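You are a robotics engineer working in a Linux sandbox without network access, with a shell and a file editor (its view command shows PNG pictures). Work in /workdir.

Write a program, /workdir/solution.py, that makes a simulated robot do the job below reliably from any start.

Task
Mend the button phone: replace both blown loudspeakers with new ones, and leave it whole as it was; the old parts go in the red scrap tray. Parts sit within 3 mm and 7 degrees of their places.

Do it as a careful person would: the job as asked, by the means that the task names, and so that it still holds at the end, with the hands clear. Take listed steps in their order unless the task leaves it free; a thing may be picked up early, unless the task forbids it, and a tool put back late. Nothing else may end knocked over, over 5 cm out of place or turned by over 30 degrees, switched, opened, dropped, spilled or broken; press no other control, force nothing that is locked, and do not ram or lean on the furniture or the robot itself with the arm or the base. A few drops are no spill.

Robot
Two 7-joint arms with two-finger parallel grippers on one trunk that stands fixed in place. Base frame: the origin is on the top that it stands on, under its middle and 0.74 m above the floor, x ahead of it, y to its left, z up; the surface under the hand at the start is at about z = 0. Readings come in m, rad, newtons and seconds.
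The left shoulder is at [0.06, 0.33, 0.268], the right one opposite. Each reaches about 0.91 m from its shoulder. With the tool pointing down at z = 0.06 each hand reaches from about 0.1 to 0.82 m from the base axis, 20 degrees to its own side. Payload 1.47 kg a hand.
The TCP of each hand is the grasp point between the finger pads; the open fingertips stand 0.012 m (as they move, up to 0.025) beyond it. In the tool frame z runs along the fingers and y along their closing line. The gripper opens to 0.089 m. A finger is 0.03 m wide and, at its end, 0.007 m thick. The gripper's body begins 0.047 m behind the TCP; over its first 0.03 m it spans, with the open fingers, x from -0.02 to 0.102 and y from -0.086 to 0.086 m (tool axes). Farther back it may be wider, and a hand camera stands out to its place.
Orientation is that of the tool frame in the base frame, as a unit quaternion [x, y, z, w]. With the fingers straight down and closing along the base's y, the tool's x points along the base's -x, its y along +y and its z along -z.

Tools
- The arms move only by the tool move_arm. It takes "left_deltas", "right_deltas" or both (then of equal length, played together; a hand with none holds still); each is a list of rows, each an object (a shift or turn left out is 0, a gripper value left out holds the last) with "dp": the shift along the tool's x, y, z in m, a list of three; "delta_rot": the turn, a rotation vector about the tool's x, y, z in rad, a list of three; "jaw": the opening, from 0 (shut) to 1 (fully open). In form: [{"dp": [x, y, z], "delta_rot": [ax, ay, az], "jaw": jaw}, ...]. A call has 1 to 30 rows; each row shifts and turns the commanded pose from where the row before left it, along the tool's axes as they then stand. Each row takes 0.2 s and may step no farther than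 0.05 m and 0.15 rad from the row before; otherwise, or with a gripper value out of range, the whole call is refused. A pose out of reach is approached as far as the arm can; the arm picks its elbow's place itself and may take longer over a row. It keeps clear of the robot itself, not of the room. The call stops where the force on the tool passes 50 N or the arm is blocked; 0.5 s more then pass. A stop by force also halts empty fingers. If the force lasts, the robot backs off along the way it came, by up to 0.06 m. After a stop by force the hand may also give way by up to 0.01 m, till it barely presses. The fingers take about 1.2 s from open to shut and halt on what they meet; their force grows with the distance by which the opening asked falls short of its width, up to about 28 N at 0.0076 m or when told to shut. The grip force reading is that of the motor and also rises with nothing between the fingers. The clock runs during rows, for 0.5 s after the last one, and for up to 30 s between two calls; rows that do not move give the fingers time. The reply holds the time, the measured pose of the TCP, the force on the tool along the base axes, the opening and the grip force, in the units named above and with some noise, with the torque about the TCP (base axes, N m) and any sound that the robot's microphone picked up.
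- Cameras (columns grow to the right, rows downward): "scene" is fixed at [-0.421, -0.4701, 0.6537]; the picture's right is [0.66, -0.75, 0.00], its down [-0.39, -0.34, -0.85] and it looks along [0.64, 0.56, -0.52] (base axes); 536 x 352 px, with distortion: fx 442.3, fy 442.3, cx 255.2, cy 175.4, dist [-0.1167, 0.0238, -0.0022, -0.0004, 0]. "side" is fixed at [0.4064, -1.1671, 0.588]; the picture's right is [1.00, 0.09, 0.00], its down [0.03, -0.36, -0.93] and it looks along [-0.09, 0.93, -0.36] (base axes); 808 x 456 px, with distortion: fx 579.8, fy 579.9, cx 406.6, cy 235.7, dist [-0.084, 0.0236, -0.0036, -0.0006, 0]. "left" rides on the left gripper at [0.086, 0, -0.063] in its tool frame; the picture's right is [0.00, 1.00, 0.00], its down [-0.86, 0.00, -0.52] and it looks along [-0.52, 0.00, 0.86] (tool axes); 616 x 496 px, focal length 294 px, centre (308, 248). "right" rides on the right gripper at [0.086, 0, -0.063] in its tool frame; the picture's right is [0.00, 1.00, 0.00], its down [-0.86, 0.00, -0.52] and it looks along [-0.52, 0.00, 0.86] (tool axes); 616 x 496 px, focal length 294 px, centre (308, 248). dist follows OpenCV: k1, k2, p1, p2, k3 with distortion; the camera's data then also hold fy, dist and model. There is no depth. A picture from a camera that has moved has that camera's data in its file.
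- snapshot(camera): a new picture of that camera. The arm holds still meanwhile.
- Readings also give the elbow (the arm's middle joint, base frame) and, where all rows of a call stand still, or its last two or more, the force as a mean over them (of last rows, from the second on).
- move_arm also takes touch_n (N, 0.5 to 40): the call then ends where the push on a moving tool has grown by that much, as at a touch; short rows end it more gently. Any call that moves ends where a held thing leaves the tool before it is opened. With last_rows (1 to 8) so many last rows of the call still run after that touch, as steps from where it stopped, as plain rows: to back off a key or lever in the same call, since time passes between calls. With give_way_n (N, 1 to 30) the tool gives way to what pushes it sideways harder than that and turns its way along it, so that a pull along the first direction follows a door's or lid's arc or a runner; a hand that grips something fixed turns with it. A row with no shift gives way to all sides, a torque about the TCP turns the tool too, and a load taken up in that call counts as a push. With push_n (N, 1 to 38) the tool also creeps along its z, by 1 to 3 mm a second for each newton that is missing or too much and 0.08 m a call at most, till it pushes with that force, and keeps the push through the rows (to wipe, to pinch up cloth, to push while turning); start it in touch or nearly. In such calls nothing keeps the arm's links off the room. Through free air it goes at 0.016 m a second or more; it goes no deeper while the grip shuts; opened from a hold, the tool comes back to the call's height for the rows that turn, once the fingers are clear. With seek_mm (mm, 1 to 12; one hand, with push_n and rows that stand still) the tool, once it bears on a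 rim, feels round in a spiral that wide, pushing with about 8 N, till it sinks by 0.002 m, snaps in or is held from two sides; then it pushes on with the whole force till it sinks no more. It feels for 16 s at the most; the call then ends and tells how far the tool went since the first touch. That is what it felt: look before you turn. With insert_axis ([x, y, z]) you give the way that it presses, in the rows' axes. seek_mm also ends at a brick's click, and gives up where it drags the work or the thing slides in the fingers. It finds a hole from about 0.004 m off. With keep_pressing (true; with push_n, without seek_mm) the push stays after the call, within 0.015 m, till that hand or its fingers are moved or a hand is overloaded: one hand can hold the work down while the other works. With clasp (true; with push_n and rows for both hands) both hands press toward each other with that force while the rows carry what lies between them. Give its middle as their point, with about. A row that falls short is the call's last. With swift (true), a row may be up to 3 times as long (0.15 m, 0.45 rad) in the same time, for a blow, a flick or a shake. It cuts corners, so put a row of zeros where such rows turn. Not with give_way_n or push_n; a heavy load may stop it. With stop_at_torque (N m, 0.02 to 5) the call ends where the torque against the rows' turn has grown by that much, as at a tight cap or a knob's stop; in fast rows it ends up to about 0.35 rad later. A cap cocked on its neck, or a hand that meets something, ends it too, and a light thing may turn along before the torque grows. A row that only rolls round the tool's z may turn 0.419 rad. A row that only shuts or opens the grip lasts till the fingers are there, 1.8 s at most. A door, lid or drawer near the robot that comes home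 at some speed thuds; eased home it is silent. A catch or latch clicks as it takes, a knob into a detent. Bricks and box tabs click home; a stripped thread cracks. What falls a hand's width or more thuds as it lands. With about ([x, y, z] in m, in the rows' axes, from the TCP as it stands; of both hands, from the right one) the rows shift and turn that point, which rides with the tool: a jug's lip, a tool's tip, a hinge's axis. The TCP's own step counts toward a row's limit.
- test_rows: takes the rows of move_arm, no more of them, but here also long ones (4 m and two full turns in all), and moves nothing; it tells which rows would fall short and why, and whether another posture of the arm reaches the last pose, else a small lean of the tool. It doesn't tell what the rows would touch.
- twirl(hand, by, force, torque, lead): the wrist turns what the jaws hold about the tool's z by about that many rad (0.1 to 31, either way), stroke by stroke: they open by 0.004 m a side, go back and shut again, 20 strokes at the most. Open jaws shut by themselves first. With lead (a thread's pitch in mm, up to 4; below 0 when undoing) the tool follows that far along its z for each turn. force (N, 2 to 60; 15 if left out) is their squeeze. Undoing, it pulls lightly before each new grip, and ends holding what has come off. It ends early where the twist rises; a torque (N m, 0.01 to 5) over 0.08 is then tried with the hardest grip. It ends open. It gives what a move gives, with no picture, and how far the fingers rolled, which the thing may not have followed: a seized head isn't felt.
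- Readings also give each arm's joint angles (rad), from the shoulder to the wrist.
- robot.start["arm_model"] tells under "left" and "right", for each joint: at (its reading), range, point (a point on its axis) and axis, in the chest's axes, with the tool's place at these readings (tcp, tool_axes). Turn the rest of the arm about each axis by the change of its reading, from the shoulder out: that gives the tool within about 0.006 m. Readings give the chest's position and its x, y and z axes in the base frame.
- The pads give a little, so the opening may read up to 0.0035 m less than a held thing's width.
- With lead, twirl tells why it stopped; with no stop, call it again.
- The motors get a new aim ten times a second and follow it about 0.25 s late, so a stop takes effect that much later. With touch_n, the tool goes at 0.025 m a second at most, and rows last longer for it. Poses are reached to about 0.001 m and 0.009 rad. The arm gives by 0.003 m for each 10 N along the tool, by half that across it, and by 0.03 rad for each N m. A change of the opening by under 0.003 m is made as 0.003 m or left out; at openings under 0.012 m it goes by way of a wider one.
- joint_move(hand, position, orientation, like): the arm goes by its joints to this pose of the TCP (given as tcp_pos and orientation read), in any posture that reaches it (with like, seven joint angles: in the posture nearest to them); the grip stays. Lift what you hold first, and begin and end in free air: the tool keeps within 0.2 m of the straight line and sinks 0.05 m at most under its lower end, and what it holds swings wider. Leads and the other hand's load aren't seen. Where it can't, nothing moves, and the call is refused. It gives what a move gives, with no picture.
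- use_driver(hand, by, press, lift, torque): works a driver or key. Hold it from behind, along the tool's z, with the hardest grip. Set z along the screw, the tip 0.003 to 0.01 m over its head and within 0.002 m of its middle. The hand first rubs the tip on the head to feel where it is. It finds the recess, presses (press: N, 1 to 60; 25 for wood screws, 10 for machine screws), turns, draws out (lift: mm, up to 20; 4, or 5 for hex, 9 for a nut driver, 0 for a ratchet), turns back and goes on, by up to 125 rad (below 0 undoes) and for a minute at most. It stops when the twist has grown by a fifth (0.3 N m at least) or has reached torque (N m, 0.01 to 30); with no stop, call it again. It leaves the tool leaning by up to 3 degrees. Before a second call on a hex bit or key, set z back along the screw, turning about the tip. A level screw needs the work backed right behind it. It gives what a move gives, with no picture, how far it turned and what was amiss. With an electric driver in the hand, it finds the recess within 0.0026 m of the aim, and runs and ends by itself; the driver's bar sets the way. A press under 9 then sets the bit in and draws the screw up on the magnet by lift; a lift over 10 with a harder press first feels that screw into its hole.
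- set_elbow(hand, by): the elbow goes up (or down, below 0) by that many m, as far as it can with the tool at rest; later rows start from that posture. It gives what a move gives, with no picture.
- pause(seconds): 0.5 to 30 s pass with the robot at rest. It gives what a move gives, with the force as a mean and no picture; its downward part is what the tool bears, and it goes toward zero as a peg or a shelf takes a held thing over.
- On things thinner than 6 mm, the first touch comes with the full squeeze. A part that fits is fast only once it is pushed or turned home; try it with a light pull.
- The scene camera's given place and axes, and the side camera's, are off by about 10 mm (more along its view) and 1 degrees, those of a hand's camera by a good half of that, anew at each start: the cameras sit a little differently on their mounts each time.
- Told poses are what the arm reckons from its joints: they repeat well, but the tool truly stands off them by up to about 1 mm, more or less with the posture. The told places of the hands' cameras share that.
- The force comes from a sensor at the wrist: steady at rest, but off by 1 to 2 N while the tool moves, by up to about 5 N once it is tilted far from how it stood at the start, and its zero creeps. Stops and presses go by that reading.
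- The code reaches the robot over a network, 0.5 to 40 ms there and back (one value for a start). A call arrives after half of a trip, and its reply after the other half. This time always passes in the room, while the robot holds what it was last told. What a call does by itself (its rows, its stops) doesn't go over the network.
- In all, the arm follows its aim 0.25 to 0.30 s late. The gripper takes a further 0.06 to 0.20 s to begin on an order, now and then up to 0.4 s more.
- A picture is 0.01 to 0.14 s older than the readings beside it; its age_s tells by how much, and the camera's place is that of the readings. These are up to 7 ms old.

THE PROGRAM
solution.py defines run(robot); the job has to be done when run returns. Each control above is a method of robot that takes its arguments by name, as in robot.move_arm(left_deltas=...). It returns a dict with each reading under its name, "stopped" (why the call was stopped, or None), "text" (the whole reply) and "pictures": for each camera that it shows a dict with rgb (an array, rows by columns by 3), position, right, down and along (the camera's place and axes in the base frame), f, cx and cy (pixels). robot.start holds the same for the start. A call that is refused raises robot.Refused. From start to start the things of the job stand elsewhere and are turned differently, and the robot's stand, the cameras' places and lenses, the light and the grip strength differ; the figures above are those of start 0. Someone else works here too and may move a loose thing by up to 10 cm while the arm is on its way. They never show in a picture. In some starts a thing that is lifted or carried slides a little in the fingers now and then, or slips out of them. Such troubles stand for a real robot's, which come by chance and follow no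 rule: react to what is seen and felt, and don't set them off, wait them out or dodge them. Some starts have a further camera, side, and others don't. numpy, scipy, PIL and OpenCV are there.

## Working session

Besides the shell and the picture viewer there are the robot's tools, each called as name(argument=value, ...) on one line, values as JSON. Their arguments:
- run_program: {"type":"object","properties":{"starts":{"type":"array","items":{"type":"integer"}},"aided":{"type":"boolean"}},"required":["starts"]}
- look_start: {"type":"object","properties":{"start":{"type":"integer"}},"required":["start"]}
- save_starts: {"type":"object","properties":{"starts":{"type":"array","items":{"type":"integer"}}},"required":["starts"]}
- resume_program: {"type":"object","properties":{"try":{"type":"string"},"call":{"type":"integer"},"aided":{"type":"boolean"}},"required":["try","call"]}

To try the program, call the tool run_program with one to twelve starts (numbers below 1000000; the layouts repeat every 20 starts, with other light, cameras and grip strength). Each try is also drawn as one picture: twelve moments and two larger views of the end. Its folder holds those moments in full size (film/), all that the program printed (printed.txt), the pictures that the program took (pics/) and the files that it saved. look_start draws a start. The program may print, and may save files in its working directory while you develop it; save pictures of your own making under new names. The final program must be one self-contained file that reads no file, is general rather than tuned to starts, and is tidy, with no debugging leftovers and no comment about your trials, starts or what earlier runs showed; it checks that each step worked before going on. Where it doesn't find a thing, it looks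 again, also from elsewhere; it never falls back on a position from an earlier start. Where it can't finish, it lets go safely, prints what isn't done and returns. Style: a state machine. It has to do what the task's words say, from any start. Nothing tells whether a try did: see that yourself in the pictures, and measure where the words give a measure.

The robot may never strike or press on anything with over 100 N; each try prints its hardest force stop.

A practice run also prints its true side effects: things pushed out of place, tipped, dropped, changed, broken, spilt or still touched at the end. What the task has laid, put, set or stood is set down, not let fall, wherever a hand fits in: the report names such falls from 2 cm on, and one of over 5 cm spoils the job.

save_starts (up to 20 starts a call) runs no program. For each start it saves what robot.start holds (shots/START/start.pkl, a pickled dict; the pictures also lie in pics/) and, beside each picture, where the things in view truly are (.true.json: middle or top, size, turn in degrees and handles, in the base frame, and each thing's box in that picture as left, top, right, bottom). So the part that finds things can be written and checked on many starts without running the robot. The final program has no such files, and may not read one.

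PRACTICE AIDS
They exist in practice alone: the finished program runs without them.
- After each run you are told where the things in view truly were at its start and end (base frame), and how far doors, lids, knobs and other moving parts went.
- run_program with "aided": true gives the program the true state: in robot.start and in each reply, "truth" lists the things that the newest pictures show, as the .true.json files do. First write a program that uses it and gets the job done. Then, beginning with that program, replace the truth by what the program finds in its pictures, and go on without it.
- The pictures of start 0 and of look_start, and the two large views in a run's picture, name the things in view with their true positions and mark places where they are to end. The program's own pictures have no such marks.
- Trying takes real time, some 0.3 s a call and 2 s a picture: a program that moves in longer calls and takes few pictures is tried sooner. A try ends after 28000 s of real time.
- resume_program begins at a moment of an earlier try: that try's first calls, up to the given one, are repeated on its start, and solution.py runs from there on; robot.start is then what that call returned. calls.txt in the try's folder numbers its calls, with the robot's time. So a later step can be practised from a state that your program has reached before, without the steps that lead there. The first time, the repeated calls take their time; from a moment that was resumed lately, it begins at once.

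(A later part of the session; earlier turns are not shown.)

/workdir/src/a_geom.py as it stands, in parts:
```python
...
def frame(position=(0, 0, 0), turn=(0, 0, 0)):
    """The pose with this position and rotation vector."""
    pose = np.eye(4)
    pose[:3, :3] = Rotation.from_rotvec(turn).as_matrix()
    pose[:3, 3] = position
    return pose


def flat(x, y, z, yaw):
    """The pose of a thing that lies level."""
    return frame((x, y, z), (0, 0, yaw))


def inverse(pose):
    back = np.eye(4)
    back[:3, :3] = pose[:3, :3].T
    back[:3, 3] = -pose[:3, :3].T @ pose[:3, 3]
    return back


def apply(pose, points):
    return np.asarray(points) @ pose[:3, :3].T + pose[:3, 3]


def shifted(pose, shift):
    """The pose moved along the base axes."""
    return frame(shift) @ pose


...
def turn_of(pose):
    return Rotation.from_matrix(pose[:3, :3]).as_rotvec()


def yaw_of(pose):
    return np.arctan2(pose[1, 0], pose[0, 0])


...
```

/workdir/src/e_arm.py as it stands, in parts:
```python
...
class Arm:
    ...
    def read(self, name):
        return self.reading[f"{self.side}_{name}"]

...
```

View /workdir/tmp/m1.png

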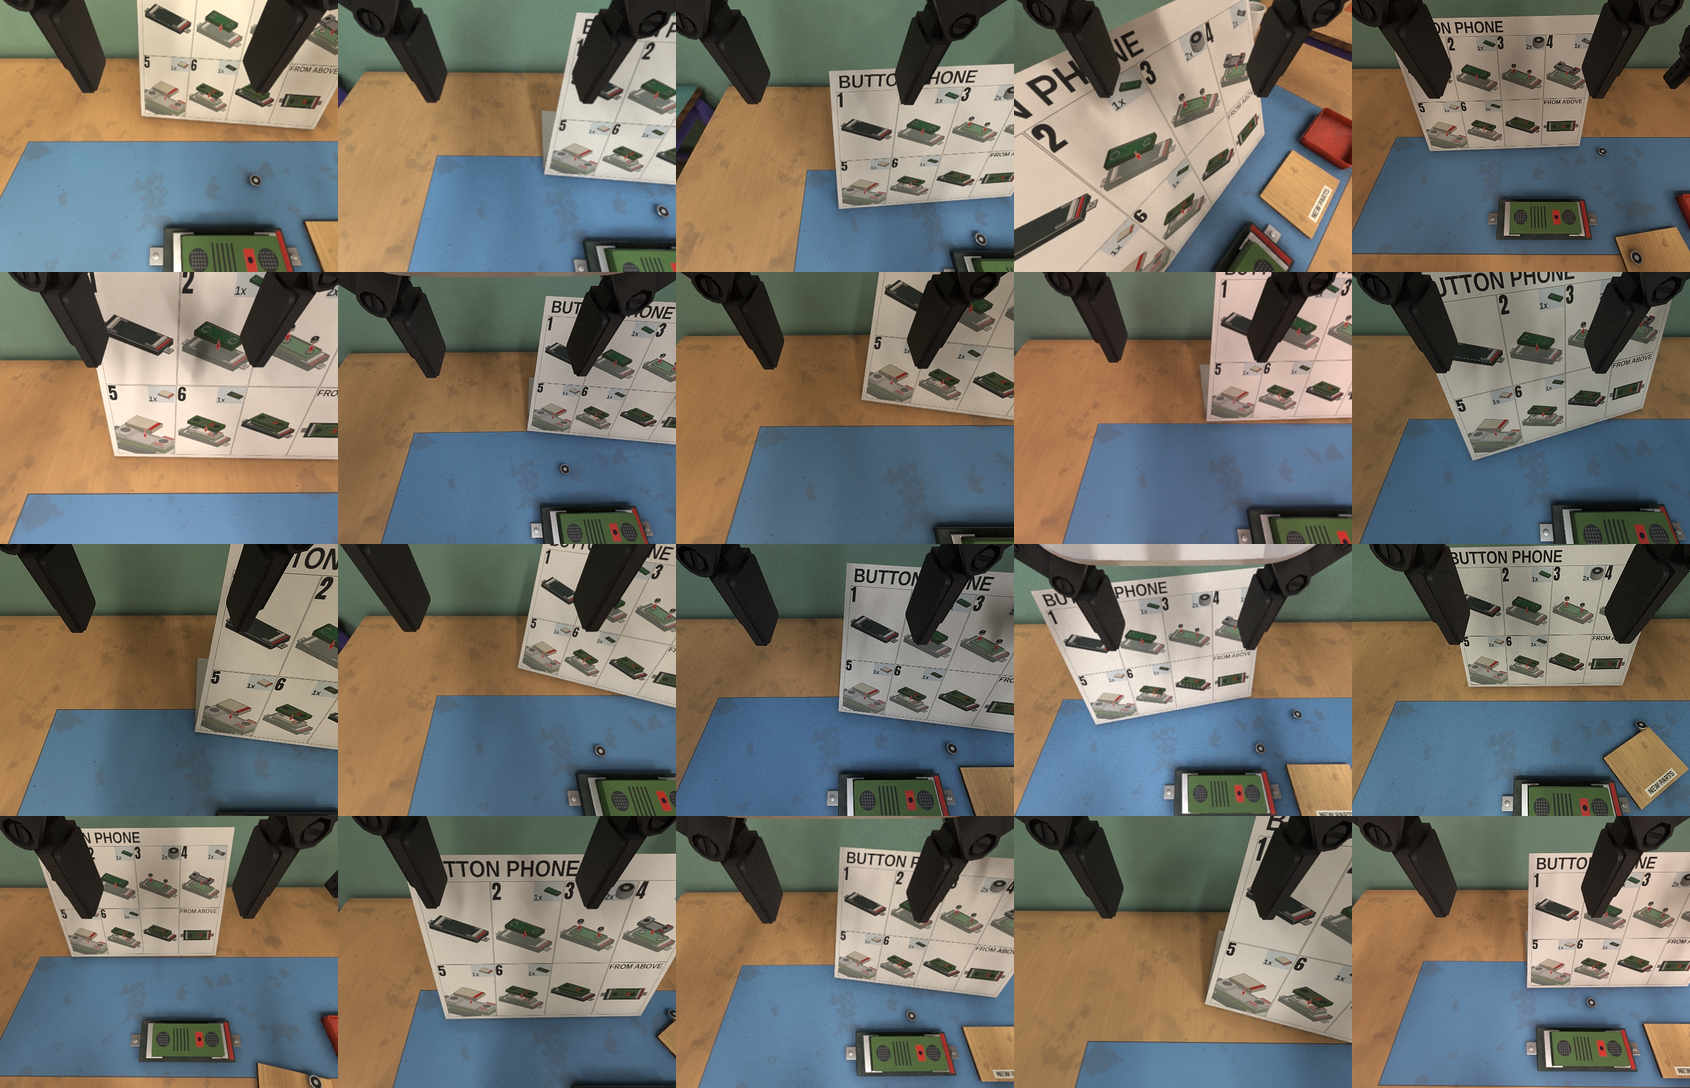

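```bash
cd /workdir; cat > src/b_view.py <<'E'
# ---------------------------------------------------------------- pictures

CAMERA_MOUNT = frame((0.086, 0, -0.063), (0, -0.5439, 0)) @ frame(turn=(0, 0, np.pi / 2))


def camera_pose(picture):
    pose = frame(picture["position"])
    axes = np.column_stack([picture[name] for name in ("right", "down", "along")])
    pose[:3, :3] = Rotation.from_matrix(axes).as_matrix()
    return pose


class View:
    """A picture of a hand camera, with the pose of the tool that carries it."""

    def __init__(self, picture, tool, mount, opening):
        self.rgb = np.asarray(picture["rgb"], np.float32)
        self.focal = picture["f"]
        self.centre = np.array([picture["cx"], picture["cy"]]) - 0.5
        self.tool, self.mount, self.opening = tool, mount, opening

    @property
    def camera(self):
        return self.tool @ self.mount

    def project(self, points):
        local = apply(inverse(self.camera), points)
        return local[..., :2] / np.maximum(local[..., 2:], 1e-3) * self.focal + self.centre

    def colours(self, pixels):
        """The colours at a two-dimensional array of pixels; NaN where nothing is seen."""
        return cv2.remap(self.rgb, pixels.astype(np.float32), None, cv2.INTER_LINEAR,
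                         borderValue=(np.nan,) * 3)
E
cat > dv.py <<'E'
# development helpers for vision
import pickle,glob,sys,os
_src=''.join(open(f).read()+'\n' for f in sorted(glob.glob('/workdir/src/[a-d]_*.py')))
exec(compile(_src,'vision','exec'),globals())
from PIL import Image
MODE=os.environ.get('MODE','A')
def load(f,mount=None):
    d=pickle.load(open(f,'rb')); p=dict(d['pic'])
    if 'png' in d:
        p['rgb']=cv2.imdecode(d['png'],1)[:,:,::-1]; pos=d['pose'][:3,3]; op=d['opening']
    else:
        l=d['last']; pos=np.array(l['left_tcp_pos']); op=l['left_grip_width']
    tool=camera_pose(p)@inverse(CAMERA_MOUNT)
    if MODE=='A': tool[:3,3]=pos
    v=View(p,tool,CAMERA_MOUNT.copy() if mount is None else mount,op); v.d=d; v.name=f
    return v
def save(im,f): Image.fromarray(np.clip(np.nan_to_num(im),0,255).astype(np.uint8)).save(f)
def ortho(v,pose,L,W,res):
    u,w=np.meshgrid(np.arange(-L/2,L/2+1e-9,res),np.arange(W/2,-W/2-1e-9,-res))
    return v.colours(v.project(apply(pose,np.dstack([u,w,0*u]))))
def grid(im,L,W,res,step=0.01):
    im=np.nan_to_num(im).copy()
    for u in np.arange(-int(L/2/step)*step,L/2,step):
        c=int(round((u+L/2)/res)); im[::4,c]=(255,255,0)
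    for w in np.arange(-int(W/2/step)*step,W/2,step):
        r=int(round((W/2-w)/res)); im[r,::4]=(255,255,0)
    return im
E
ls runs/00[24569]*/*.pkl runs/008*/*.pkl | tr '\n' ' '; python - <<'E'
exec(open('/workdir/dv.py').read())
for f in sorted(glob.glob('/workdir/runs/010_start[013]/v*.pkl')):
    v=load(f); print(f[-20:],v.d['tag'],v.d['side'],np.round(v.tool[:3,3],4),np.round((camera_pose(v.d['pic'])[:3,3]-v.camera[:3,3])*1e3,2), np.round(turn_of(inverse(v.d['pose'])@v.tool)*1e3,1))
v=load('/workdir/runs/010_start0/v006.pkl')
save(grid(ortho(v,flat(.275,.16,.046,-np.pi/2),.18,.08,.000125),.18,.08,.000125),'/workdir/tmp/o.png')
d=pickle.load(open('/workdir/runs/004_start0/g0.pkl','rb'));print(d.keys(),d['last'].keys())
E
```

```text
runs/002_start0/leaf.pkl runs/002_start0/leaf0.pkl runs/002_start0/leaf1.pkl runs/002_start0/leaf2.pkl runs/002_start0/leaf3.pkl runs/002_start0/ph0.pkl runs/002_start0/ph1.pkl runs/002_start0/ph2.pkl runs/004_start0/g0.pkl runs/004_start0/g1.pkl runs/004_start0/g2.pkl runs/004_start0/ph0.pkl runs/004_start0/ph1.pkl runs/004_start0/ph2.pkl runs/004_start0/ph3.pkl runs/004_start0/r0.pkl runs/005_start0/g0.pkl runs/005_start0/g1.pkl runs/005_start0/g2.pkl runs/005_start0/g3.pkl runs/005_start0/ph0.pkl runs/005_start0/ph3.pkl runs/006_start0/g2.pkl runs/006_start0/g3.pkl runs/006_start0/n0.pkl runs/006_start0/n1.pkl runs/006_start0/n2.pkl runs/006_start0/n3.pkl runs/006_start0/ph0.pkl runs/006_start0/ph1.pkl runs/006_start0/ph3.pkl runs/006_start0/t0.pkl runs/006_start0/t1.pkl runs/008_start0/s0.pkl runs/008_start0/s1.pkl runs/008_start0/s2.pkl runs/008_start0/s3.pkl runs/009_start0/s0.pkl runs/009_start0/s1.pkl runs/009_start0/s2.pkl runs/009_start0/s3.pkl runs/009_start0/s4.pkl /010_start0/v001.pkl survey right [ 0.331  -0.1794  0.312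 ] [-0.46 -0.34 -0.31] [2.8 0.9 1.9]
/010_start0/v002.pkl survey left [0.3312 0.1803 0.3114] [ 0.72 -0.38  0.24] [-1.  -0.3 -0.7]
/010_start0/v003.pkl cal left [0.2744 0.1686 0.1112] [ 0.86 -0.51 -0.02] [-0.   0.6 -0.6]
/010_start0/v004.pkl cal left [0.272  0.1597 0.12  ] [ 1.13 -0.29 -0.03] [-0.4  0.9  1.5]
/010_start0/v005.pkl cal left [0.2793 0.1606 0.1199] [ 0.28 -0.26  0.08] [-0.8  0.6 -1.1]
/010_start0/v006.pkl cal left [0.2751 0.2045 0.105 ] [ 0.74 -0.44  0.22] [-0.  -1.2  0.1]
/010_start0/v007.pkl spk left [0.3968 0.1167 0.0677] [ 0.92 -0.29  0.26] [ 0.3 -1.   1.8]
/010_start0/v008.pkl spk left [0.3965 0.0919 0.0621] [ 0.63 -0.45  0.06] [ 1.1  0.7 -0.5]
/010_start1/v001.pkl survey right [ 0.3309 -0.1801  0.312 ] [-0.31  0.14 -0.15] [1.5 6.4 0.4]
/010_start1/v002.pkl survey left [0.3305 0.18   0.3114] [ 0.01 -0.49  0.26] [-1.  -0.1  1. ]
/010_start1/v003.pkl cal left [0.2739 0.1688 0.112 ] [ 0.2  -0.82  0.27] [-0.4  0.3 -1.4]
/010_start1/v004.pkl cal left [0.2724 0.1608 0.1193] [ 0.38 -0.53  0.46] [ 0.7  0.  -0.1]
/010_start1/v005.pkl cal left [0.2785 0.1607 0.1188] [-0.19 -0.75  0.  ] [ 0.8 -0.1  0.2]
/010_start1/v006.pkl cal left [0.2755 0.2045 0.1047] [-0.17 -0.47  0.18] [ 0.7 -1.1 -0.7]
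/010_start1/v007.pkl spk left [0.3678 0.1236 0.0684] [-0.03 -0.93  0.13] [-0.4  0.1  1.1]
/010_start1/v008.pkl spk left [0.3681 0.0986 0.0621] [ 0.28 -0.51  0.25] [ 0.7 -1.1 -0.6]
/010_start1/v009.pkl spk left [0.3269 0.0074 0.0759] [ 0.16 -0.44  0.16] [-0.5  0.2 -1.1]
/010_start1/v010.pkl spk left [ 0.328  -0.0174  0.0704] [-0.02 -0.78  0.09] [ 0.2 -1.5  0.1]
/010_start3/v001.pkl survey left [0.3304 0.1797 0.3118] [-0.47  0.42  0.36] [-2.2 -0.3 -2.1]
/010_start3/v002.pkl survey right [ 0.3307 -0.1794  0.3114] [-0.27 -0.11  0.28] [-0.1 -0.2 -0.2]
/010_start3/v003.pkl cal right [ 0.2283 -0.1222  0.1112] [-0.32  0.59 -0.32] [ 0.5  0.  -1. ]
/010_start3/v004.pkl cal right [ 0.2251 -0.1153  0.1192] [-0.08  0.35  0.08] [-1.1 -0.4 -0.6]
/010_start3/v005.pkl cal right [ 0.2211 -0.1196  0.1195] [ 0.43  0.22 -0.06] [-1.2  0.6  0.2]
/010_start3/v006.pkl cal right [ 0.2541 -0.1488  0.1055] [ 0.21  0.02 -0.1 ] [ 1.4  1.3 -1.2]
/010_start3/v007.pkl spk right [ 0.358  -0.4215  0.0683] [-0.1   0.29 -0.15] [ 1.6  2.2 -2.3]
/010_start3/v008.pkl spk right [ 0.3414 -0.4036  0.0616] [ 0.07  0.2  -0.16] [-0.7  1.4 -1.1]
dict_keys(['pic', 'truth', 'last']) dict_keys(['stopped', 'text', 't', 'left_tcp_pos', 'left_orientation', 'left_contact_force', 'left_mean force', 'left_wrist_torque', 'left_grip_width', 'left_grip_force', 'left_joint angles', 'left_elbow', 'right_tcp_pos', 'right_orientation', 'right_contact_force', 'right_mean force', 'right_wrist_torque', 'right_grip_width', 'right_grip_force', 'right_joint angles', 'right_elbow', "left joints allow a turn about the tool's z of", 'chest position', 'chest axes', 'truth'])
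```

View /workdir/tmp/o.png

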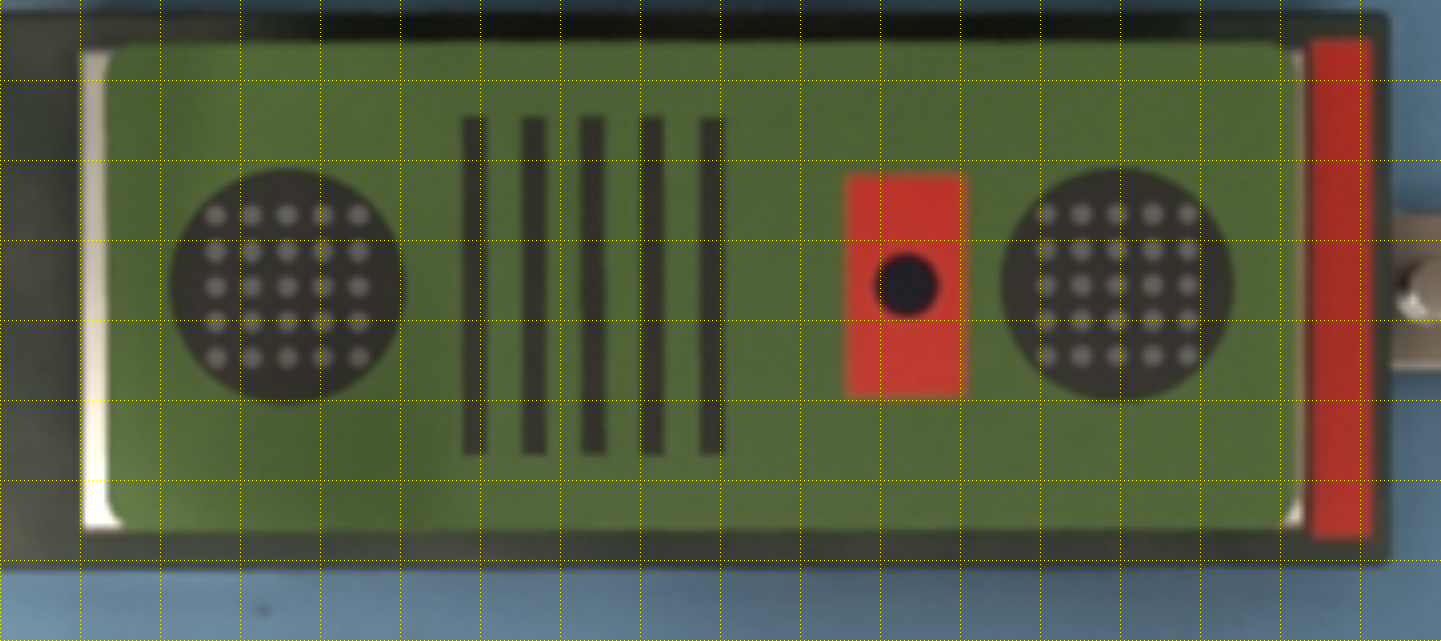

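```bash
cd /workdir; cat > src/c_models.py <<'E'
# ---------------------------------------------------------------- what the parts look like

GREEN, GREY, CREAM, RED = (82, 105, 55), (160, 155, 148), (215, 200, 175), (190, 55, 45)
BLACK, STEEL, BROWN, DIM = (50, 48, 44), (160, 157, 150), (95, 58, 35), (90, 100, 105)
EDGE_STEP = 0.001


@dataclass
class Mark:
    """A patch of one colour; with a ground colour, its outline is an edge to be fitted."""
    outline: np.ndarray     # closed and anticlockwise
    colour: tuple
    ground: tuple = None


def disc(x, radius, colour, ground=None, z=0.0):
    angle = np.linspace(0, 2 * np.pi, max(24, int(2 * np.pi * radius / EDGE_STEP)))
    outline = np.column_stack([x + radius * np.cos(angle), radius * np.sin(angle), z + 0 * angle])
    return Mark(outline, colour, ground)


def box(x, y, length, width, colour, ground=None, z=0.0):
    corners = [np.array([x + i * length / 2, y + j * width / 2, z])
               for i, j in ((1, 1), (-1, 1), (-1, -1), (1, -1), (1, 1))]
    sides = [np.linspace(a, b, max(1, int(np.linalg.norm(b - a) / EDGE_STEP)), endpoint=False)
             for a, b in zip(corners, corners[1:])]
    return Mark(np.vstack(sides + corners[:1]), colour, ground)


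class Model:
    """A kind of thing: its size, and the marks on its top in the order of painting."""

    def __init__(self, size, marks):
        self.size, self.marks = np.array(size), marks
        edged = [mark for mark in marks if mark.ground]
        self.starts = np.vstack([mark.outline[:-1] for mark in edged])
        self.ends = np.vstack([mark.outline[1:] for mark in edged])
        self.points = (self.starts + self.ends) / 2
        counts = [len(mark.outline) - 1 for mark in edged]
        self.inside = np.repeat([mark.colour for mark in edged], counts, axis=0).astype(float)
        self.outside = np.repeat([mark.ground for mark in edged], counts, axis=0).astype(float)


SEAT = 0.0495    # of a loudspeaker, from the middle of the phone

BACK_COVER = Model((0.142, 0.058, 0.015), [
    box(0, 0, 0.138, 0.054, GREEN),
    *(disc(x, 0.0139, BLACK, GREEN) for x in (-SEAT, SEAT)),
    *(box(x, 0, 0.003, 0.0402, BLACK, GREEN) for x in np.linspace(-0.0272, 0.0012, 5)),
    box(0.0243, 0, 0.0145, 0.0268, RED, GREEN),
    disc(0.0243, 0.0038, BLACK, RED)])
E
cat > src/d_fit.py <<'E'
# ---------------------------------------------------------------- fitting the models

PIXEL_NOISE = 0.4
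LEVEL = (0.01, 0.01, 0.002, 0.003, 0.003, 0.2)      # how far a pose may be off, by axis
LOOSE = (0.01, 0.01, 0.01, 0.3, 0.3, 0.2)
MOUNT_PLAY = (0.006, 0.006, 0.006, 0.01, 0.01, 0.01)


def match_edges(model, pose, view, reach):
    """Seeks each edge point of the model within reach pixels across its edge.

    Returns the pixels found, the edge's normals, and which points were found.
    """
    pixels = view.project(apply(pose, model.points))
    along = view.project(apply(pose, model.ends)) - view.project(apply(pose, model.starts))
    normals = np.column_stack([-along[:, 1], along[:, 0]])
    normals /= np.maximum(np.linalg.norm(normals, axis=1, keepdims=True), 1e-9)
    offsets = np.arange(-reach - 2, reach + 2.1, 0.5)
    profile = view.colours(pixels[:, None] + offsets[:, None] * normals[:, None])
    profile, offsets = np.nan_to_num(profile, nan=1.0), offsets[2:-2]
    step, level = profile[:, 4:] - profile[:, :-4], profile[:, 2:-2]
    wanted, middle = model.outside - model.inside, (model.outside + model.inside) / 2
    contrast = np.linalg.norm(wanted, axis=1, keepdims=True)
    rise = np.einsum("pkc,pc->pk", step, wanted / contrast)
    gain = np.linalg.norm(level, axis=2) / np.linalg.norm(middle, axis=1, keepdims=True)
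    likely = ((rise > 0.75 * np.linalg.norm(step, axis=2)) & (rise > 0.2 * gain * contrast)
              & (gain > 0.2) & (rise == ndimage.maximum_filter1d(rise, 5, axis=1)))
    likely[:, :2] = likely[:, -2:] = False
    merit = np.where(likely, rise * np.exp(-0.5 * (offsets / reach) ** 2), 0)
    rows, peak = np.arange(len(pixels)), np.clip(merit.argmax(axis=1), 2, len(offsets) - 3)
    before, top, after = (rise[rows, peak + k] for k in (-2, 0, 2))
    fine = 0.5 * (after - before) / np.maximum(2 * top - before - after, 1e-6)
    found = pixels + (offsets[peak] + np.clip(fine, -0.5, 0.5))[:, None] * normals
    return found, normals, merit.max(axis=1) > 0


def edge_errors(model, pose, view, match):
    found, normals, valid = match
    pixels = view.project(apply(pose, model.points[valid]))
    return ((pixels - found[valid]) * normals[valid]).sum(axis=1)


def agreement(model, pose, view):
    """The share of the model's edges that the view shows where this pose has them."""
    errors = edge_errors(model, pose, view, match_edges(model, pose, view, 2))
    return (abs(errors) < 0.9).sum() / len(model.points)


def fit(model, guess, views, play, reaches=(8, 4, 2, 2), mount=None):
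    """The pose near the guess that fits the views best; a mount is fitted along, in place."""
    spread = np.array(play if mount is None else play + MOUNT_PLAY)

    def pose_for(change):
        shift, turn, *mount_change = (change * spread).reshape(-1, 3)
        if mount_change:
            mount[:] = CAMERA_MOUNT @ frame(*mount_change)
        return guess @ frame(shift, turn)

    def residuals(change, matches, scale):
        pose = pose_for(change)
        errors = np.concatenate([edge_errors(model, pose, *pair) for pair in zip(views, matches)])
        softened = np.sign(errors) * scale * np.sqrt(np.log1p((errors / scale) ** 2))
        return np.concatenate([softened / PIXEL_NOISE, change])

    change = np.zeros(len(spread))
    for reach in reaches:
        matches = [match_edges(model, pose_for(change), view, reach) for view in views]
        change = optimize.least_squares(residuals, change, args=(matches, reach / 3),
                                        method="lm", max_nfev=200).x
    return pose_for(change)


def painted(model, attitude, grain):
    """The model's top seen from above, and how much each cell of that picture counts."""
    outlines = [apply(attitude, mark.outline)[:, :2] * 4 / grain for mark in model.marks]
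    half = np.ceil(abs(np.vstack(outlines)).max(axis=0) / 4).astype(int) + 1
    size = 2 * half + 1
    canvas = np.zeros((4 * size[1], 4 * size[0], 4), np.float32)
    for mark, outline in zip(model.marks, outlines):
        corners = np.round((outline + 4 * half + 1.5) * 16).astype(np.int32)
        cv2.fillPoly(canvas, [corners], (*mark.colour, 1), shift=4)
    canvas = cv2.resize(canvas, tuple(size), interpolation=cv2.INTER_AREA)
    soft = cv2.GaussianBlur(canvas, (0, 0), 0.8, borderType=cv2.BORDER_CONSTANT)
    return soft[..., :3] / np.maximum(soft[..., 3:], 1e-6), canvas[..., 3]


def likeness(photo, pattern, weight):
    """For each place: 1 where the photo is a brighter or darker pattern, 0 where it is plain."""
    def summed(picture, kernel):
        return cv2.filter2D(picture, -1, kernel, borderType=cv2.BORDER_CONSTANT)

    mean = np.average(pattern.reshape(-1, 3), axis=0, weights=weight.ravel())
    power = (weight[..., None] * pattern ** 2).sum()
    contrast = (weight[..., None] * (pattern - mean) ** 2).sum()
    gain = sum(summed(photo[..., c], weight * pattern[..., c]) for c in range(3)) / power
    misfit = summed((photo ** 2).sum(axis=2), weight) - gain ** 2 * power
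    return np.where(gain > 0.3, 1 - misfit / np.maximum(gain ** 2 * contrast, 1e-6), -1)


def search(model, view, centre, span, attitudes, grain, least=0.3, most=6):
    """Rough poses of the model in a square about centre, with their likeness, the best first."""
    cells = np.arange(-span, span + grain / 2, grain)
    points = np.dstack([*np.meshgrid(cells, cells), np.zeros((len(cells),) * 2)]) + centre
    photo = cv2.GaussianBlur(np.nan_to_num(view.colours(view.project(points))), (0, 0), 0.6)
    best, which = np.full(photo.shape[:2], -1.0), np.zeros(photo.shape[:2], int)
    for index, attitude in enumerate(attitudes):
        score = likeness(photo, *painted(model, attitude, grain))
        which[score > best] = index
        best = np.maximum(best, score)
    peaks = (best > least) & (best == ndimage.maximum_filter(best, int(0.02 / grain)))
    ranked = sorted(zip(*np.nonzero(peaks)), key=lambda cell: -best[cell])[:most]
    return [(best[cell], shifted(attitudes[which[cell]], points[cell])) for cell in ranked]
E
cat > tmp/cal.py <<'E'
exec(open('/workdir/dv.py').read())
import time
np.set_printoptions(suppress=True,linewidth=200,precision=2)
def show(p): return np.r_[p[:3,3]*1e3,np.degrees(turn_of(flat(0,0,0,-yaw_of(p))@p)[:2]),np.degrees(yaw_of(p))]
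for s in (0,1,3):
    V=[load(f) for f in sorted(glob.glob(f'/workdir/runs/010_start{s}/v*.pkl'))]
    yaws=[flat(0,0,0,a) for a in np.radians(np.arange(0,360,5))]
    for v in V[:2]:
        t=time.time(); r=search(BACK_COVER,v,(*v.camera[:2,3],.046),.4,yaws,.002,least=0); print('survey',round(time.time()-t,2),[(round(a,2),show(p)[[0,1,5]]) for a,p in r])
        if r and r[0][0]>.4: guess=r[0][1]
    C=[v for v in V if v.d['tag']=='cal']; mount=CAMERA_MOUNT.copy()
    P=[]
    for v in C:
        v.mount=mount
        r=search(BACK_COVER,v,guess[:3,3],.09,[flat(0,0,0,yaw_of(guess)+a) for a in np.radians([-5,0,5])],.002,least=0)
        p=fit(BACK_COVER,r[0][1],[v],LOOSE); P.append(p)
        print(round(r[0][0],2),show(p),round(agreement(BACK_COVER,p,v),2))
    # first a pose-only calibration
    def res(x):
        m=CAMERA_MOUNT@frame(x[:3],x[3:6]); q=guess@frame(x[6:9],x[9:])
        out=[x/np.array(MOUNT_PLAY+(0.02,.02,.01,.003,.003,.2))]
        for v,p in zip(C,P):
            rel=inverse(v.tool@CAMERA_MOUNT)@p
            out.append((apply(v.tool@m@rel,BACK_COVER.points[::20])-apply(q,BACK_COVER.points[::20])).ravel()/0.001)
        return np.concatenate(out)
    x=optimize.least_squares(res,np.zeros(12),method='lm').x
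    mount[:]=CAMERA_MOUNT@frame(x[:3],x[3:6]); q=guess@frame(x[6:9],x[9:])
    print('mount',x[:3]*1e3,np.degrees(x[3:6]),'pose',show(q))
    for v in C:
        p=fit(BACK_COVER,q,[v],LOOSE); e=edge_errors(BACK_COVER,p,v,match_edges(BACK_COVER,p,v,2)); print('   ',show(p),round(agreement(BACK_COVER,p,v),2),e.std())
    pickle.dump((mount,q),open(f'/workdir/tmp/mount{s}.pkl','wb'))
E
MODE=A python tmp/cal.py; MODE=B python tmp/cal.py | grep -A4 mount
```

```text
survey 2.72 []
survey 2.79 [(np.float64(0.8), array([278.08, 154.48, -90.  ]))]
0.57 [278.76 157.48  53.83   0.2   -0.31 -89.92] 1.0
0.41 [277.92 162.79  53.74  -0.89  -0.12 -89.85] 0.99
0.66 [273.78 155.97  53.51   0.78  -0.39 -90.11] 1.0
0.77 [279.14 162.61  53.34   0.42   0.04 -89.91] 1.0
mount [ 2.94 -2.21  8.14] [ 0.09  0.22 -0.05] pose [275.35 159.68  45.41   0.    -0.13 -89.82]
    [275.26 159.57  45.59   0.04  -0.41 -89.76] 1.0 0.18497976880843045
    [275.26 159.68  45.48  -0.82  -0.29 -89.69] 0.99 0.1972647197154693
    [275.3  159.8   45.27   0.65  -0.25 -89.95] 1.0 0.17183083977927954
    [275.58 159.68  45.36   0.2   -0.05 -89.87] 1.0 0.21240263772134255
survey 2.84 []
survey 2.57 [(np.float64(0.71), array([273.59, 157.99, -90.  ]))]
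0.54 [276.96 159.01  42.97   0.    -0.37 -90.53] 1.0
0.34 [275.99 161.48  42.29  -0.5   -0.39 -90.47] 0.98
0.68 [274.92 158.27  42.55   0.25  -0.2  -90.67] 1.0
0.7 [277.14 157.77  43.46  -0.42  -0.31 -90.55] 1.0
mount [ 1.9   1.65 -2.04] [-0.12 -0.07 -0.08] pose [275.26 159.87  45.37  -0.02  -0.13 -90.51]
    [275.25 159.64  45.73   0.1   -0.26 -90.5 ] 1.0 0.20002664393856787
    [275.09 159.91  45.06  -0.59  -0.27 -90.43] 0.98 0.22100438591309066
    [275.27 160.05  45.32   0.38  -0.28 -90.63] 1.0 0.20557032017262528
    [275.44 159.87  45.38  -0.38  -0.2  -90.46] 1.0 0.23920170396357726
survey 2.41 [(np.float64(0.7), array([ 223.47, -116.12,  -45.  ]))]
survey 2.52 [(np.float64(0.72), array([ 223.97, -119.29,  -45.  ]))]
0.13 [ 225.4  -122.31   35.92    0.53    0.22  -45.37] 1.0
0.17 [ 228.95 -115.07   35.58    0.07    0.37  -45.47] 1.0
mount [ 3.13 -1.98  8.45] [0.07 0.15 0.  ] pose [276.09 159.51  45.31   0.01  -0.12 -89.89]
    [276.09 159.46  45.45   0.07  -0.38 -89.84] 1.0 0.1847981325293395
    [275.98 159.45  45.33  -0.84  -0.26 -89.77] 0.99 0.19673729691118058
    [275.98 159.62  45.23   0.68  -0.27 -90.03] 1.0 0.17160217291032587
    [276.3  159.51  45.26   0.27  -0.03 -89.93] 1.0 0.21249749427345374
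--
mount [ 2.01  1.49 -1.36] [-0.14 -0.09  0.04] pose [275.28 159.27  44.94  -0.02  -0.12 -90.62]
    [275.39 159.08  45.36   0.06  -0.23 -90.62] 1.0 0.2003559302592289
    [275.2  159.36  44.88  -0.62  -0.31 -90.55] 0.98 0.22094215082051252
    [275.32 159.4   44.68   0.39  -0.23 -90.75] 1.0 0.20489834205313415
    [275.22 159.25  44.89  -0.35  -0.17 -90.58] 1.0 0.23897051115488854Traceback (most recent call last):
  File "/workdir/tmp/cal.py", line 16, in <module>
    p=fit(BACK_COVER,r[0][1],[v],LOOSE); P.append(p)
                     ~^^^
IndexError: list index out of range
Traceback (most recent call last):
  File "/workdir/tmp/cal.py", line 16, in <module>
    p=fit(BACK_COVER,r[0][1],[v],LOOSE); P.append(p)
                     ~^^^
IndexError: list index out of range
```

```bash
cd /workdir; python - <<'E'
s=open('src/d_fit.py').read()
a=s.index('def fit('); b=s.index('def painted')
s=s[:a]+'''def best_change(errors, play, scale):
    """The small poses, within their play, that make the pixel errors least; outliers count little."""
    def changes(scaled):
        return [frame(six[:3], six[3:]) for six in (scaled * play).reshape(-1, 6)]

    def residuals(scaled):
        error = np.concatenate(errors(*changes(scaled)))
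        softened = np.sign(error) * scale * np.sqrt(np.log1p((error / scale) ** 2))
        return np.concatenate([softened / PIXEL_NOISE, scaled])

    return changes(optimize.least_squares(residuals, np.zeros(len(play)), method="lm").x)


def fit(model, guess, views, play, reaches=(8, 4, 2, 2)):
    """The pose near the guess at which the model's edges fit the views best."""
    pose = guess
    for reach in reaches:
        pairs = [(view, match_edges(model, pose, view, reach)) for view in views]
        pose = guess @ best_change(
            lambda change: [edge_errors(model, guess @ change, *pair) for pair in pairs],
            play, reach / 3)[0]
    return pose


def fit_mount(model, views, poses):
    """Corrects the views' shared mount so that they all show the model at one pose; returns it."""
    pairs = [(view, match_edges(model, pose, view, 2)) for view, pose in zip(views, poses)]
    guess, mount = flat(*poses[0][:3, 3], yaw_of(poses[0])), views[0].mount

    def errors(change, mount_change):
        mount[:] = CAMERA_MOUNT @ mount_change
        return [edge_errors(model, guess @ change, *pair) for pair in pairs]

    change, mount_change = best_change(errors, LEVEL + MOUNT_PLAY, 10)
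    mount[:] = CAMERA_MOUNT @ mount_change
    return guess @ change


'''+s[b:]
s=s.replace("LEVEL = (0.01, 0.01, 0.002, 0.003, 0.003, 0.2)","LEVEL = (0.01, 0.01, 0.01, 0.001, 0.001, 0.2)")
open('src/d_fit.py','w').write(s)
E
cat > tmp/cal.py <<'E'
exec(open('/workdir/dv.py').read())
import time
np.set_printoptions(suppress=True,linewidth=200,precision=2)
def show(p): return np.r_[p[:3,3]*1e3,np.degrees(turn_of(flat(0,0,0,-yaw_of(p))@p)[:2]),np.degrees(yaw_of(p))]
D=[]
for s in (0,1,3):
    V=[load(f) for f in sorted(glob.glob(f'/workdir/runs/010_start{s}/v*.pkl'))]
    guess=flat(.275,.16,.046,-np.pi/2) if s<3 else flat(.223,-.117,.046,-np.pi/4)
    C=[v for v in V if v.d['tag']=='cal']; mount=CAMERA_MOUNT.copy()
    P=[]
    for v in C:
        v.mount=mount
        r=max((x for dz in(-.012,-.006,0,.006,.012) for x in search(BACK_COVER,v,guess[:3,3]+(0,0,dz),.09,[flat(0,0,0,yaw_of(guess)+a) for a in np.radians([0])],.002,least=0)),key=lambda x:x[0])
        p=fit(BACK_COVER,r[1],[v],LOOSE); P.append(p)
        print(round(r[0],2),show(p),round(agreement(BACK_COVER,p,v),2))
    t=time.time();q=fit_mount(BACK_COVER,C,P); m=inverse(CAMERA_MOUNT)@mount
    print('mount',m[:3,3]*1e3,np.degrees(turn_of(m)),'pose',show(q),time.time()-t)
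    for v in C:
        p=fit(BACK_COVER,q,[v],LOOSE); e=edge_errors(BACK_COVER,p,v,match_edges(BACK_COVER,p,v,2)); print('   ',show(p),round(agreement(BACK_COVER,p,v),2),e.std())
        D.append((v,p))
    pickle.dump((mount,q),open(f'/workdir/tmp/mount{s}.pkl','wb'))
# refine marks with free pose per view
def refine(model,D,fixed=()):
    marks=[m for m in model.marks if m.ground]; idx=np.repeat(np.arange(len(marks)),[len(m.outline)-1 for m in marks])
    c=np.array([(m.outline.max(0)+m.outline.min(0))/2 for m in marks]); h=np.array([(m.outline.max(0)-m.outline.min(0))/2 for m in marks])
    M=[match_edges(model,p,v,2) for v,p in D]; n=len(marks); rel=(model.points-c[idx])[:,:2]/h[idx][:,:2]
    pri=np.full((n,5),1e-3)
    for i,j in fixed: pri[i,j]=1e-6
    def res(x):
        d=x[:n*5].reshape(n,5)*1e-3; pts=model.points+d[idx,:3]; pts[:,:2]+=rel*d[idx,3:]
        out=[(d/pri).ravel()]
        for k,((v,p),(f,nr,ok)) in enumerate(zip(D,M)):
            y=x[n*5+6*k:n*5+6*k+6]; q=p@frame(y[:3]*1e-3,y[3:]*1e-2)
            e=((v.project(apply(q,pts[ok]))-f[ok])*nr[ok]).sum(1); out.append(np.arctan(e*2)/2/.3); out.append(y*.3)
        return np.concatenate(out)
    r=optimize.least_squares(res,np.zeros(n*5+6*len(D)),method='lm'); d=r.x[:n*5].reshape(n,5)
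    for i in range(n): print('centre',c[i]*1e3+d[i,:3],'size',2*(h[i,:2]*1e3+d[i,3:]))
    print(np.sqrt((res(r.x*0)**2).mean()),np.sqrt((r.fun**2).mean()))
refine(BACK_COVER,D,[(0,0),(1,0),(0,1),(1,1),(0,2),(1,2)])
E
MODE=A python tmp/cal.py; MODE=B python tmp/cal.py | grep -A4 mount
```

```text
0.72 [278.76 157.48  53.83   0.2   -0.31 -89.92] 1.0
0.48 [277.92 162.79  53.74  -0.89  -0.11 -89.85] 0.99
0.79 [273.78 155.97  53.51   0.78  -0.39 -90.11] 1.0
0.85 [279.14 162.61  53.34   0.42   0.04 -89.91] 1.0
mount [ 2.46 -1.88  8.08] [ 0.22  0.39 -0.6 ] pose [275.35 159.72  45.44   0.05  -0.19 -89.25] 0.049649953842163086
    [275.3  159.61  45.66   0.17  -0.53 -89.2 ] 1.0 0.18478031497806105
    [275.25 159.69  45.53  -0.68  -0.18 -89.13] 0.99 0.19708760830400796
    [275.31 159.78  45.33   0.56  -0.4  -89.39] 1.0 0.17150642121555526
    [275.58 159.72  45.4   -0.    -0.17 -89.34] 1.0 0.21246174501179604
0.62 [276.96 159.01  42.97   0.    -0.37 -90.54] 1.0
0.4 [276.   161.48  42.29  -0.49  -0.39 -90.47] 0.98
0.73 [274.92 158.27  42.55   0.25  -0.2  -90.66] 1.0
0.75 [277.14 157.77  43.46  -0.44  -0.31 -90.55] 1.0
mount [ 1.15  2.35 -2.13] [ 0.11  0.18 -0.68] pose [275.36 159.94  45.46   0.05  -0.18 -89.86] 0.041858673095703125
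    [275.37 159.72  45.87   0.2   -0.47 -89.86] 1.0 0.19936593374737974
    [275.08 159.97  45.18  -0.36  -0.21 -89.79] 0.98 0.22081985723845374
    [275.31 159.99  45.44   0.19  -0.41 -89.99] 1.0 0.20498341877230825
    [275.51 159.96  45.47  -0.64  -0.41 -89.88] 1.0 0.2390302423835461
0.8 [ 225.4  -122.31   35.92    0.52    0.22  -45.37] 1.0
0.7 [ 228.95 -115.07   35.58    0.07    0.37  -45.47] 1.0
0.77 [ 217.2  -119.81   35.75   -0.     -0.66  -45.27] 1.0
0.71 [ 220.53 -117.65   34.42   -0.43   -0.06  -45.64] 1.0
mount [  1.98  -1.57 -11.5 ] [-0.51  0.15 -1.13] pose [ 222.73 -116.41   45.73   -0.02   -0.1   -44.4 ] 0.046029090881347656
    [ 222.9  -116.34   45.74    0.07   -0.29  -44.32] 1.0 0.22234235843518046
    [ 222.67 -116.47   45.42    0.49   -0.17  -44.42] 1.0 0.1814545524057683
    [ 222.64 -116.39   45.59   -0.58   -0.3   -44.21] 1.0 0.1984665533507925
    [ 222.72 -116.38   45.89   -0.19   -0.58  -44.51] 1.0 0.18931114284314907
centre [-49.5   0.   -0. ] size [28.02 27.98]
centre [49.5 -0.   0. ] size [28.03 27.99]
centre [-27.29   0.04  -0.14] size [ 2.94 40.34]
centre [-20.22   0.03  -0.14] size [ 2.9  40.34]
centre [-13.15   0.04  -0.19] size [ 2.92 40.32]
centre [-6.08  0.02 -0.14] size [ 2.9  40.31]
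centre [ 1.    0.03 -0.17] size [ 2.92 40.29]
centre [24.22 -0.03  0.04] size [14.52 26.65]
centre [24.26  0.03  0.15] size [7.52 7.48]
0.5858163434894474 0.44526101154826236
mount [ 3.12 -1.86  8.41] [ 0.12  0.14 -0.24] pose [276.12 159.52  45.33   0.06  -0.15 -89.65] 0.05255293846130371
    [276.13 159.46  45.5    0.21  -0.43 -89.64] 1.0 0.18475482133913546
    [276.   159.48  45.37  -0.77  -0.13 -89.57] 0.99 0.1972092502870085
    [275.97 159.58  45.27   0.66  -0.41 -89.82] 1.0 0.17161612136509571
    [276.34 159.52  45.3    0.27  -0.08 -89.68] 1.0 0.21251883316520864
--
mount [ 2.75  2.24 -1.48] [ 0.09 -0.35  0.32] pose [275.24 159.35  45.1   -0.02  -0.16 -90.94] 0.042568206787109375
    [275.33 159.11  45.56   0.14  -0.46 -90.99] 1.0 0.20033689564007084
    [275.18 159.36  45.05  -0.39  -0.26 -90.92] 0.98 0.22099886600916713
    [275.34 159.41  44.86   0.19  -0.36 -91.12] 1.0 0.20498925750590977
    [275.21 159.37  45.03  -0.07  -0.39 -90.84] 1.0 0.23903704602403686
--
mount [  2.73   0.43 -10.73] [ 0.19 -0.15 -0.75] pose [ 222.78 -116.24   44.77   -0.04    0.09  -44.84] 0.05307269096374512
    [ 222.76 -116.13   44.75    0.      0.41  -44.8 ] 1.0 0.22210577147954963
    [ 222.93 -116.1    44.78   -0.22   -0.11  -44.91] 1.0 0.18155789825262414
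    [ 222.76 -116.31   44.82    0.1    -0.11  -44.7 ] 1.0 0.19843973096064185
    [ 222.69 -116.37   45.04   -0.52    0.13  -44.88] 1.0 0.1894003291288287
```

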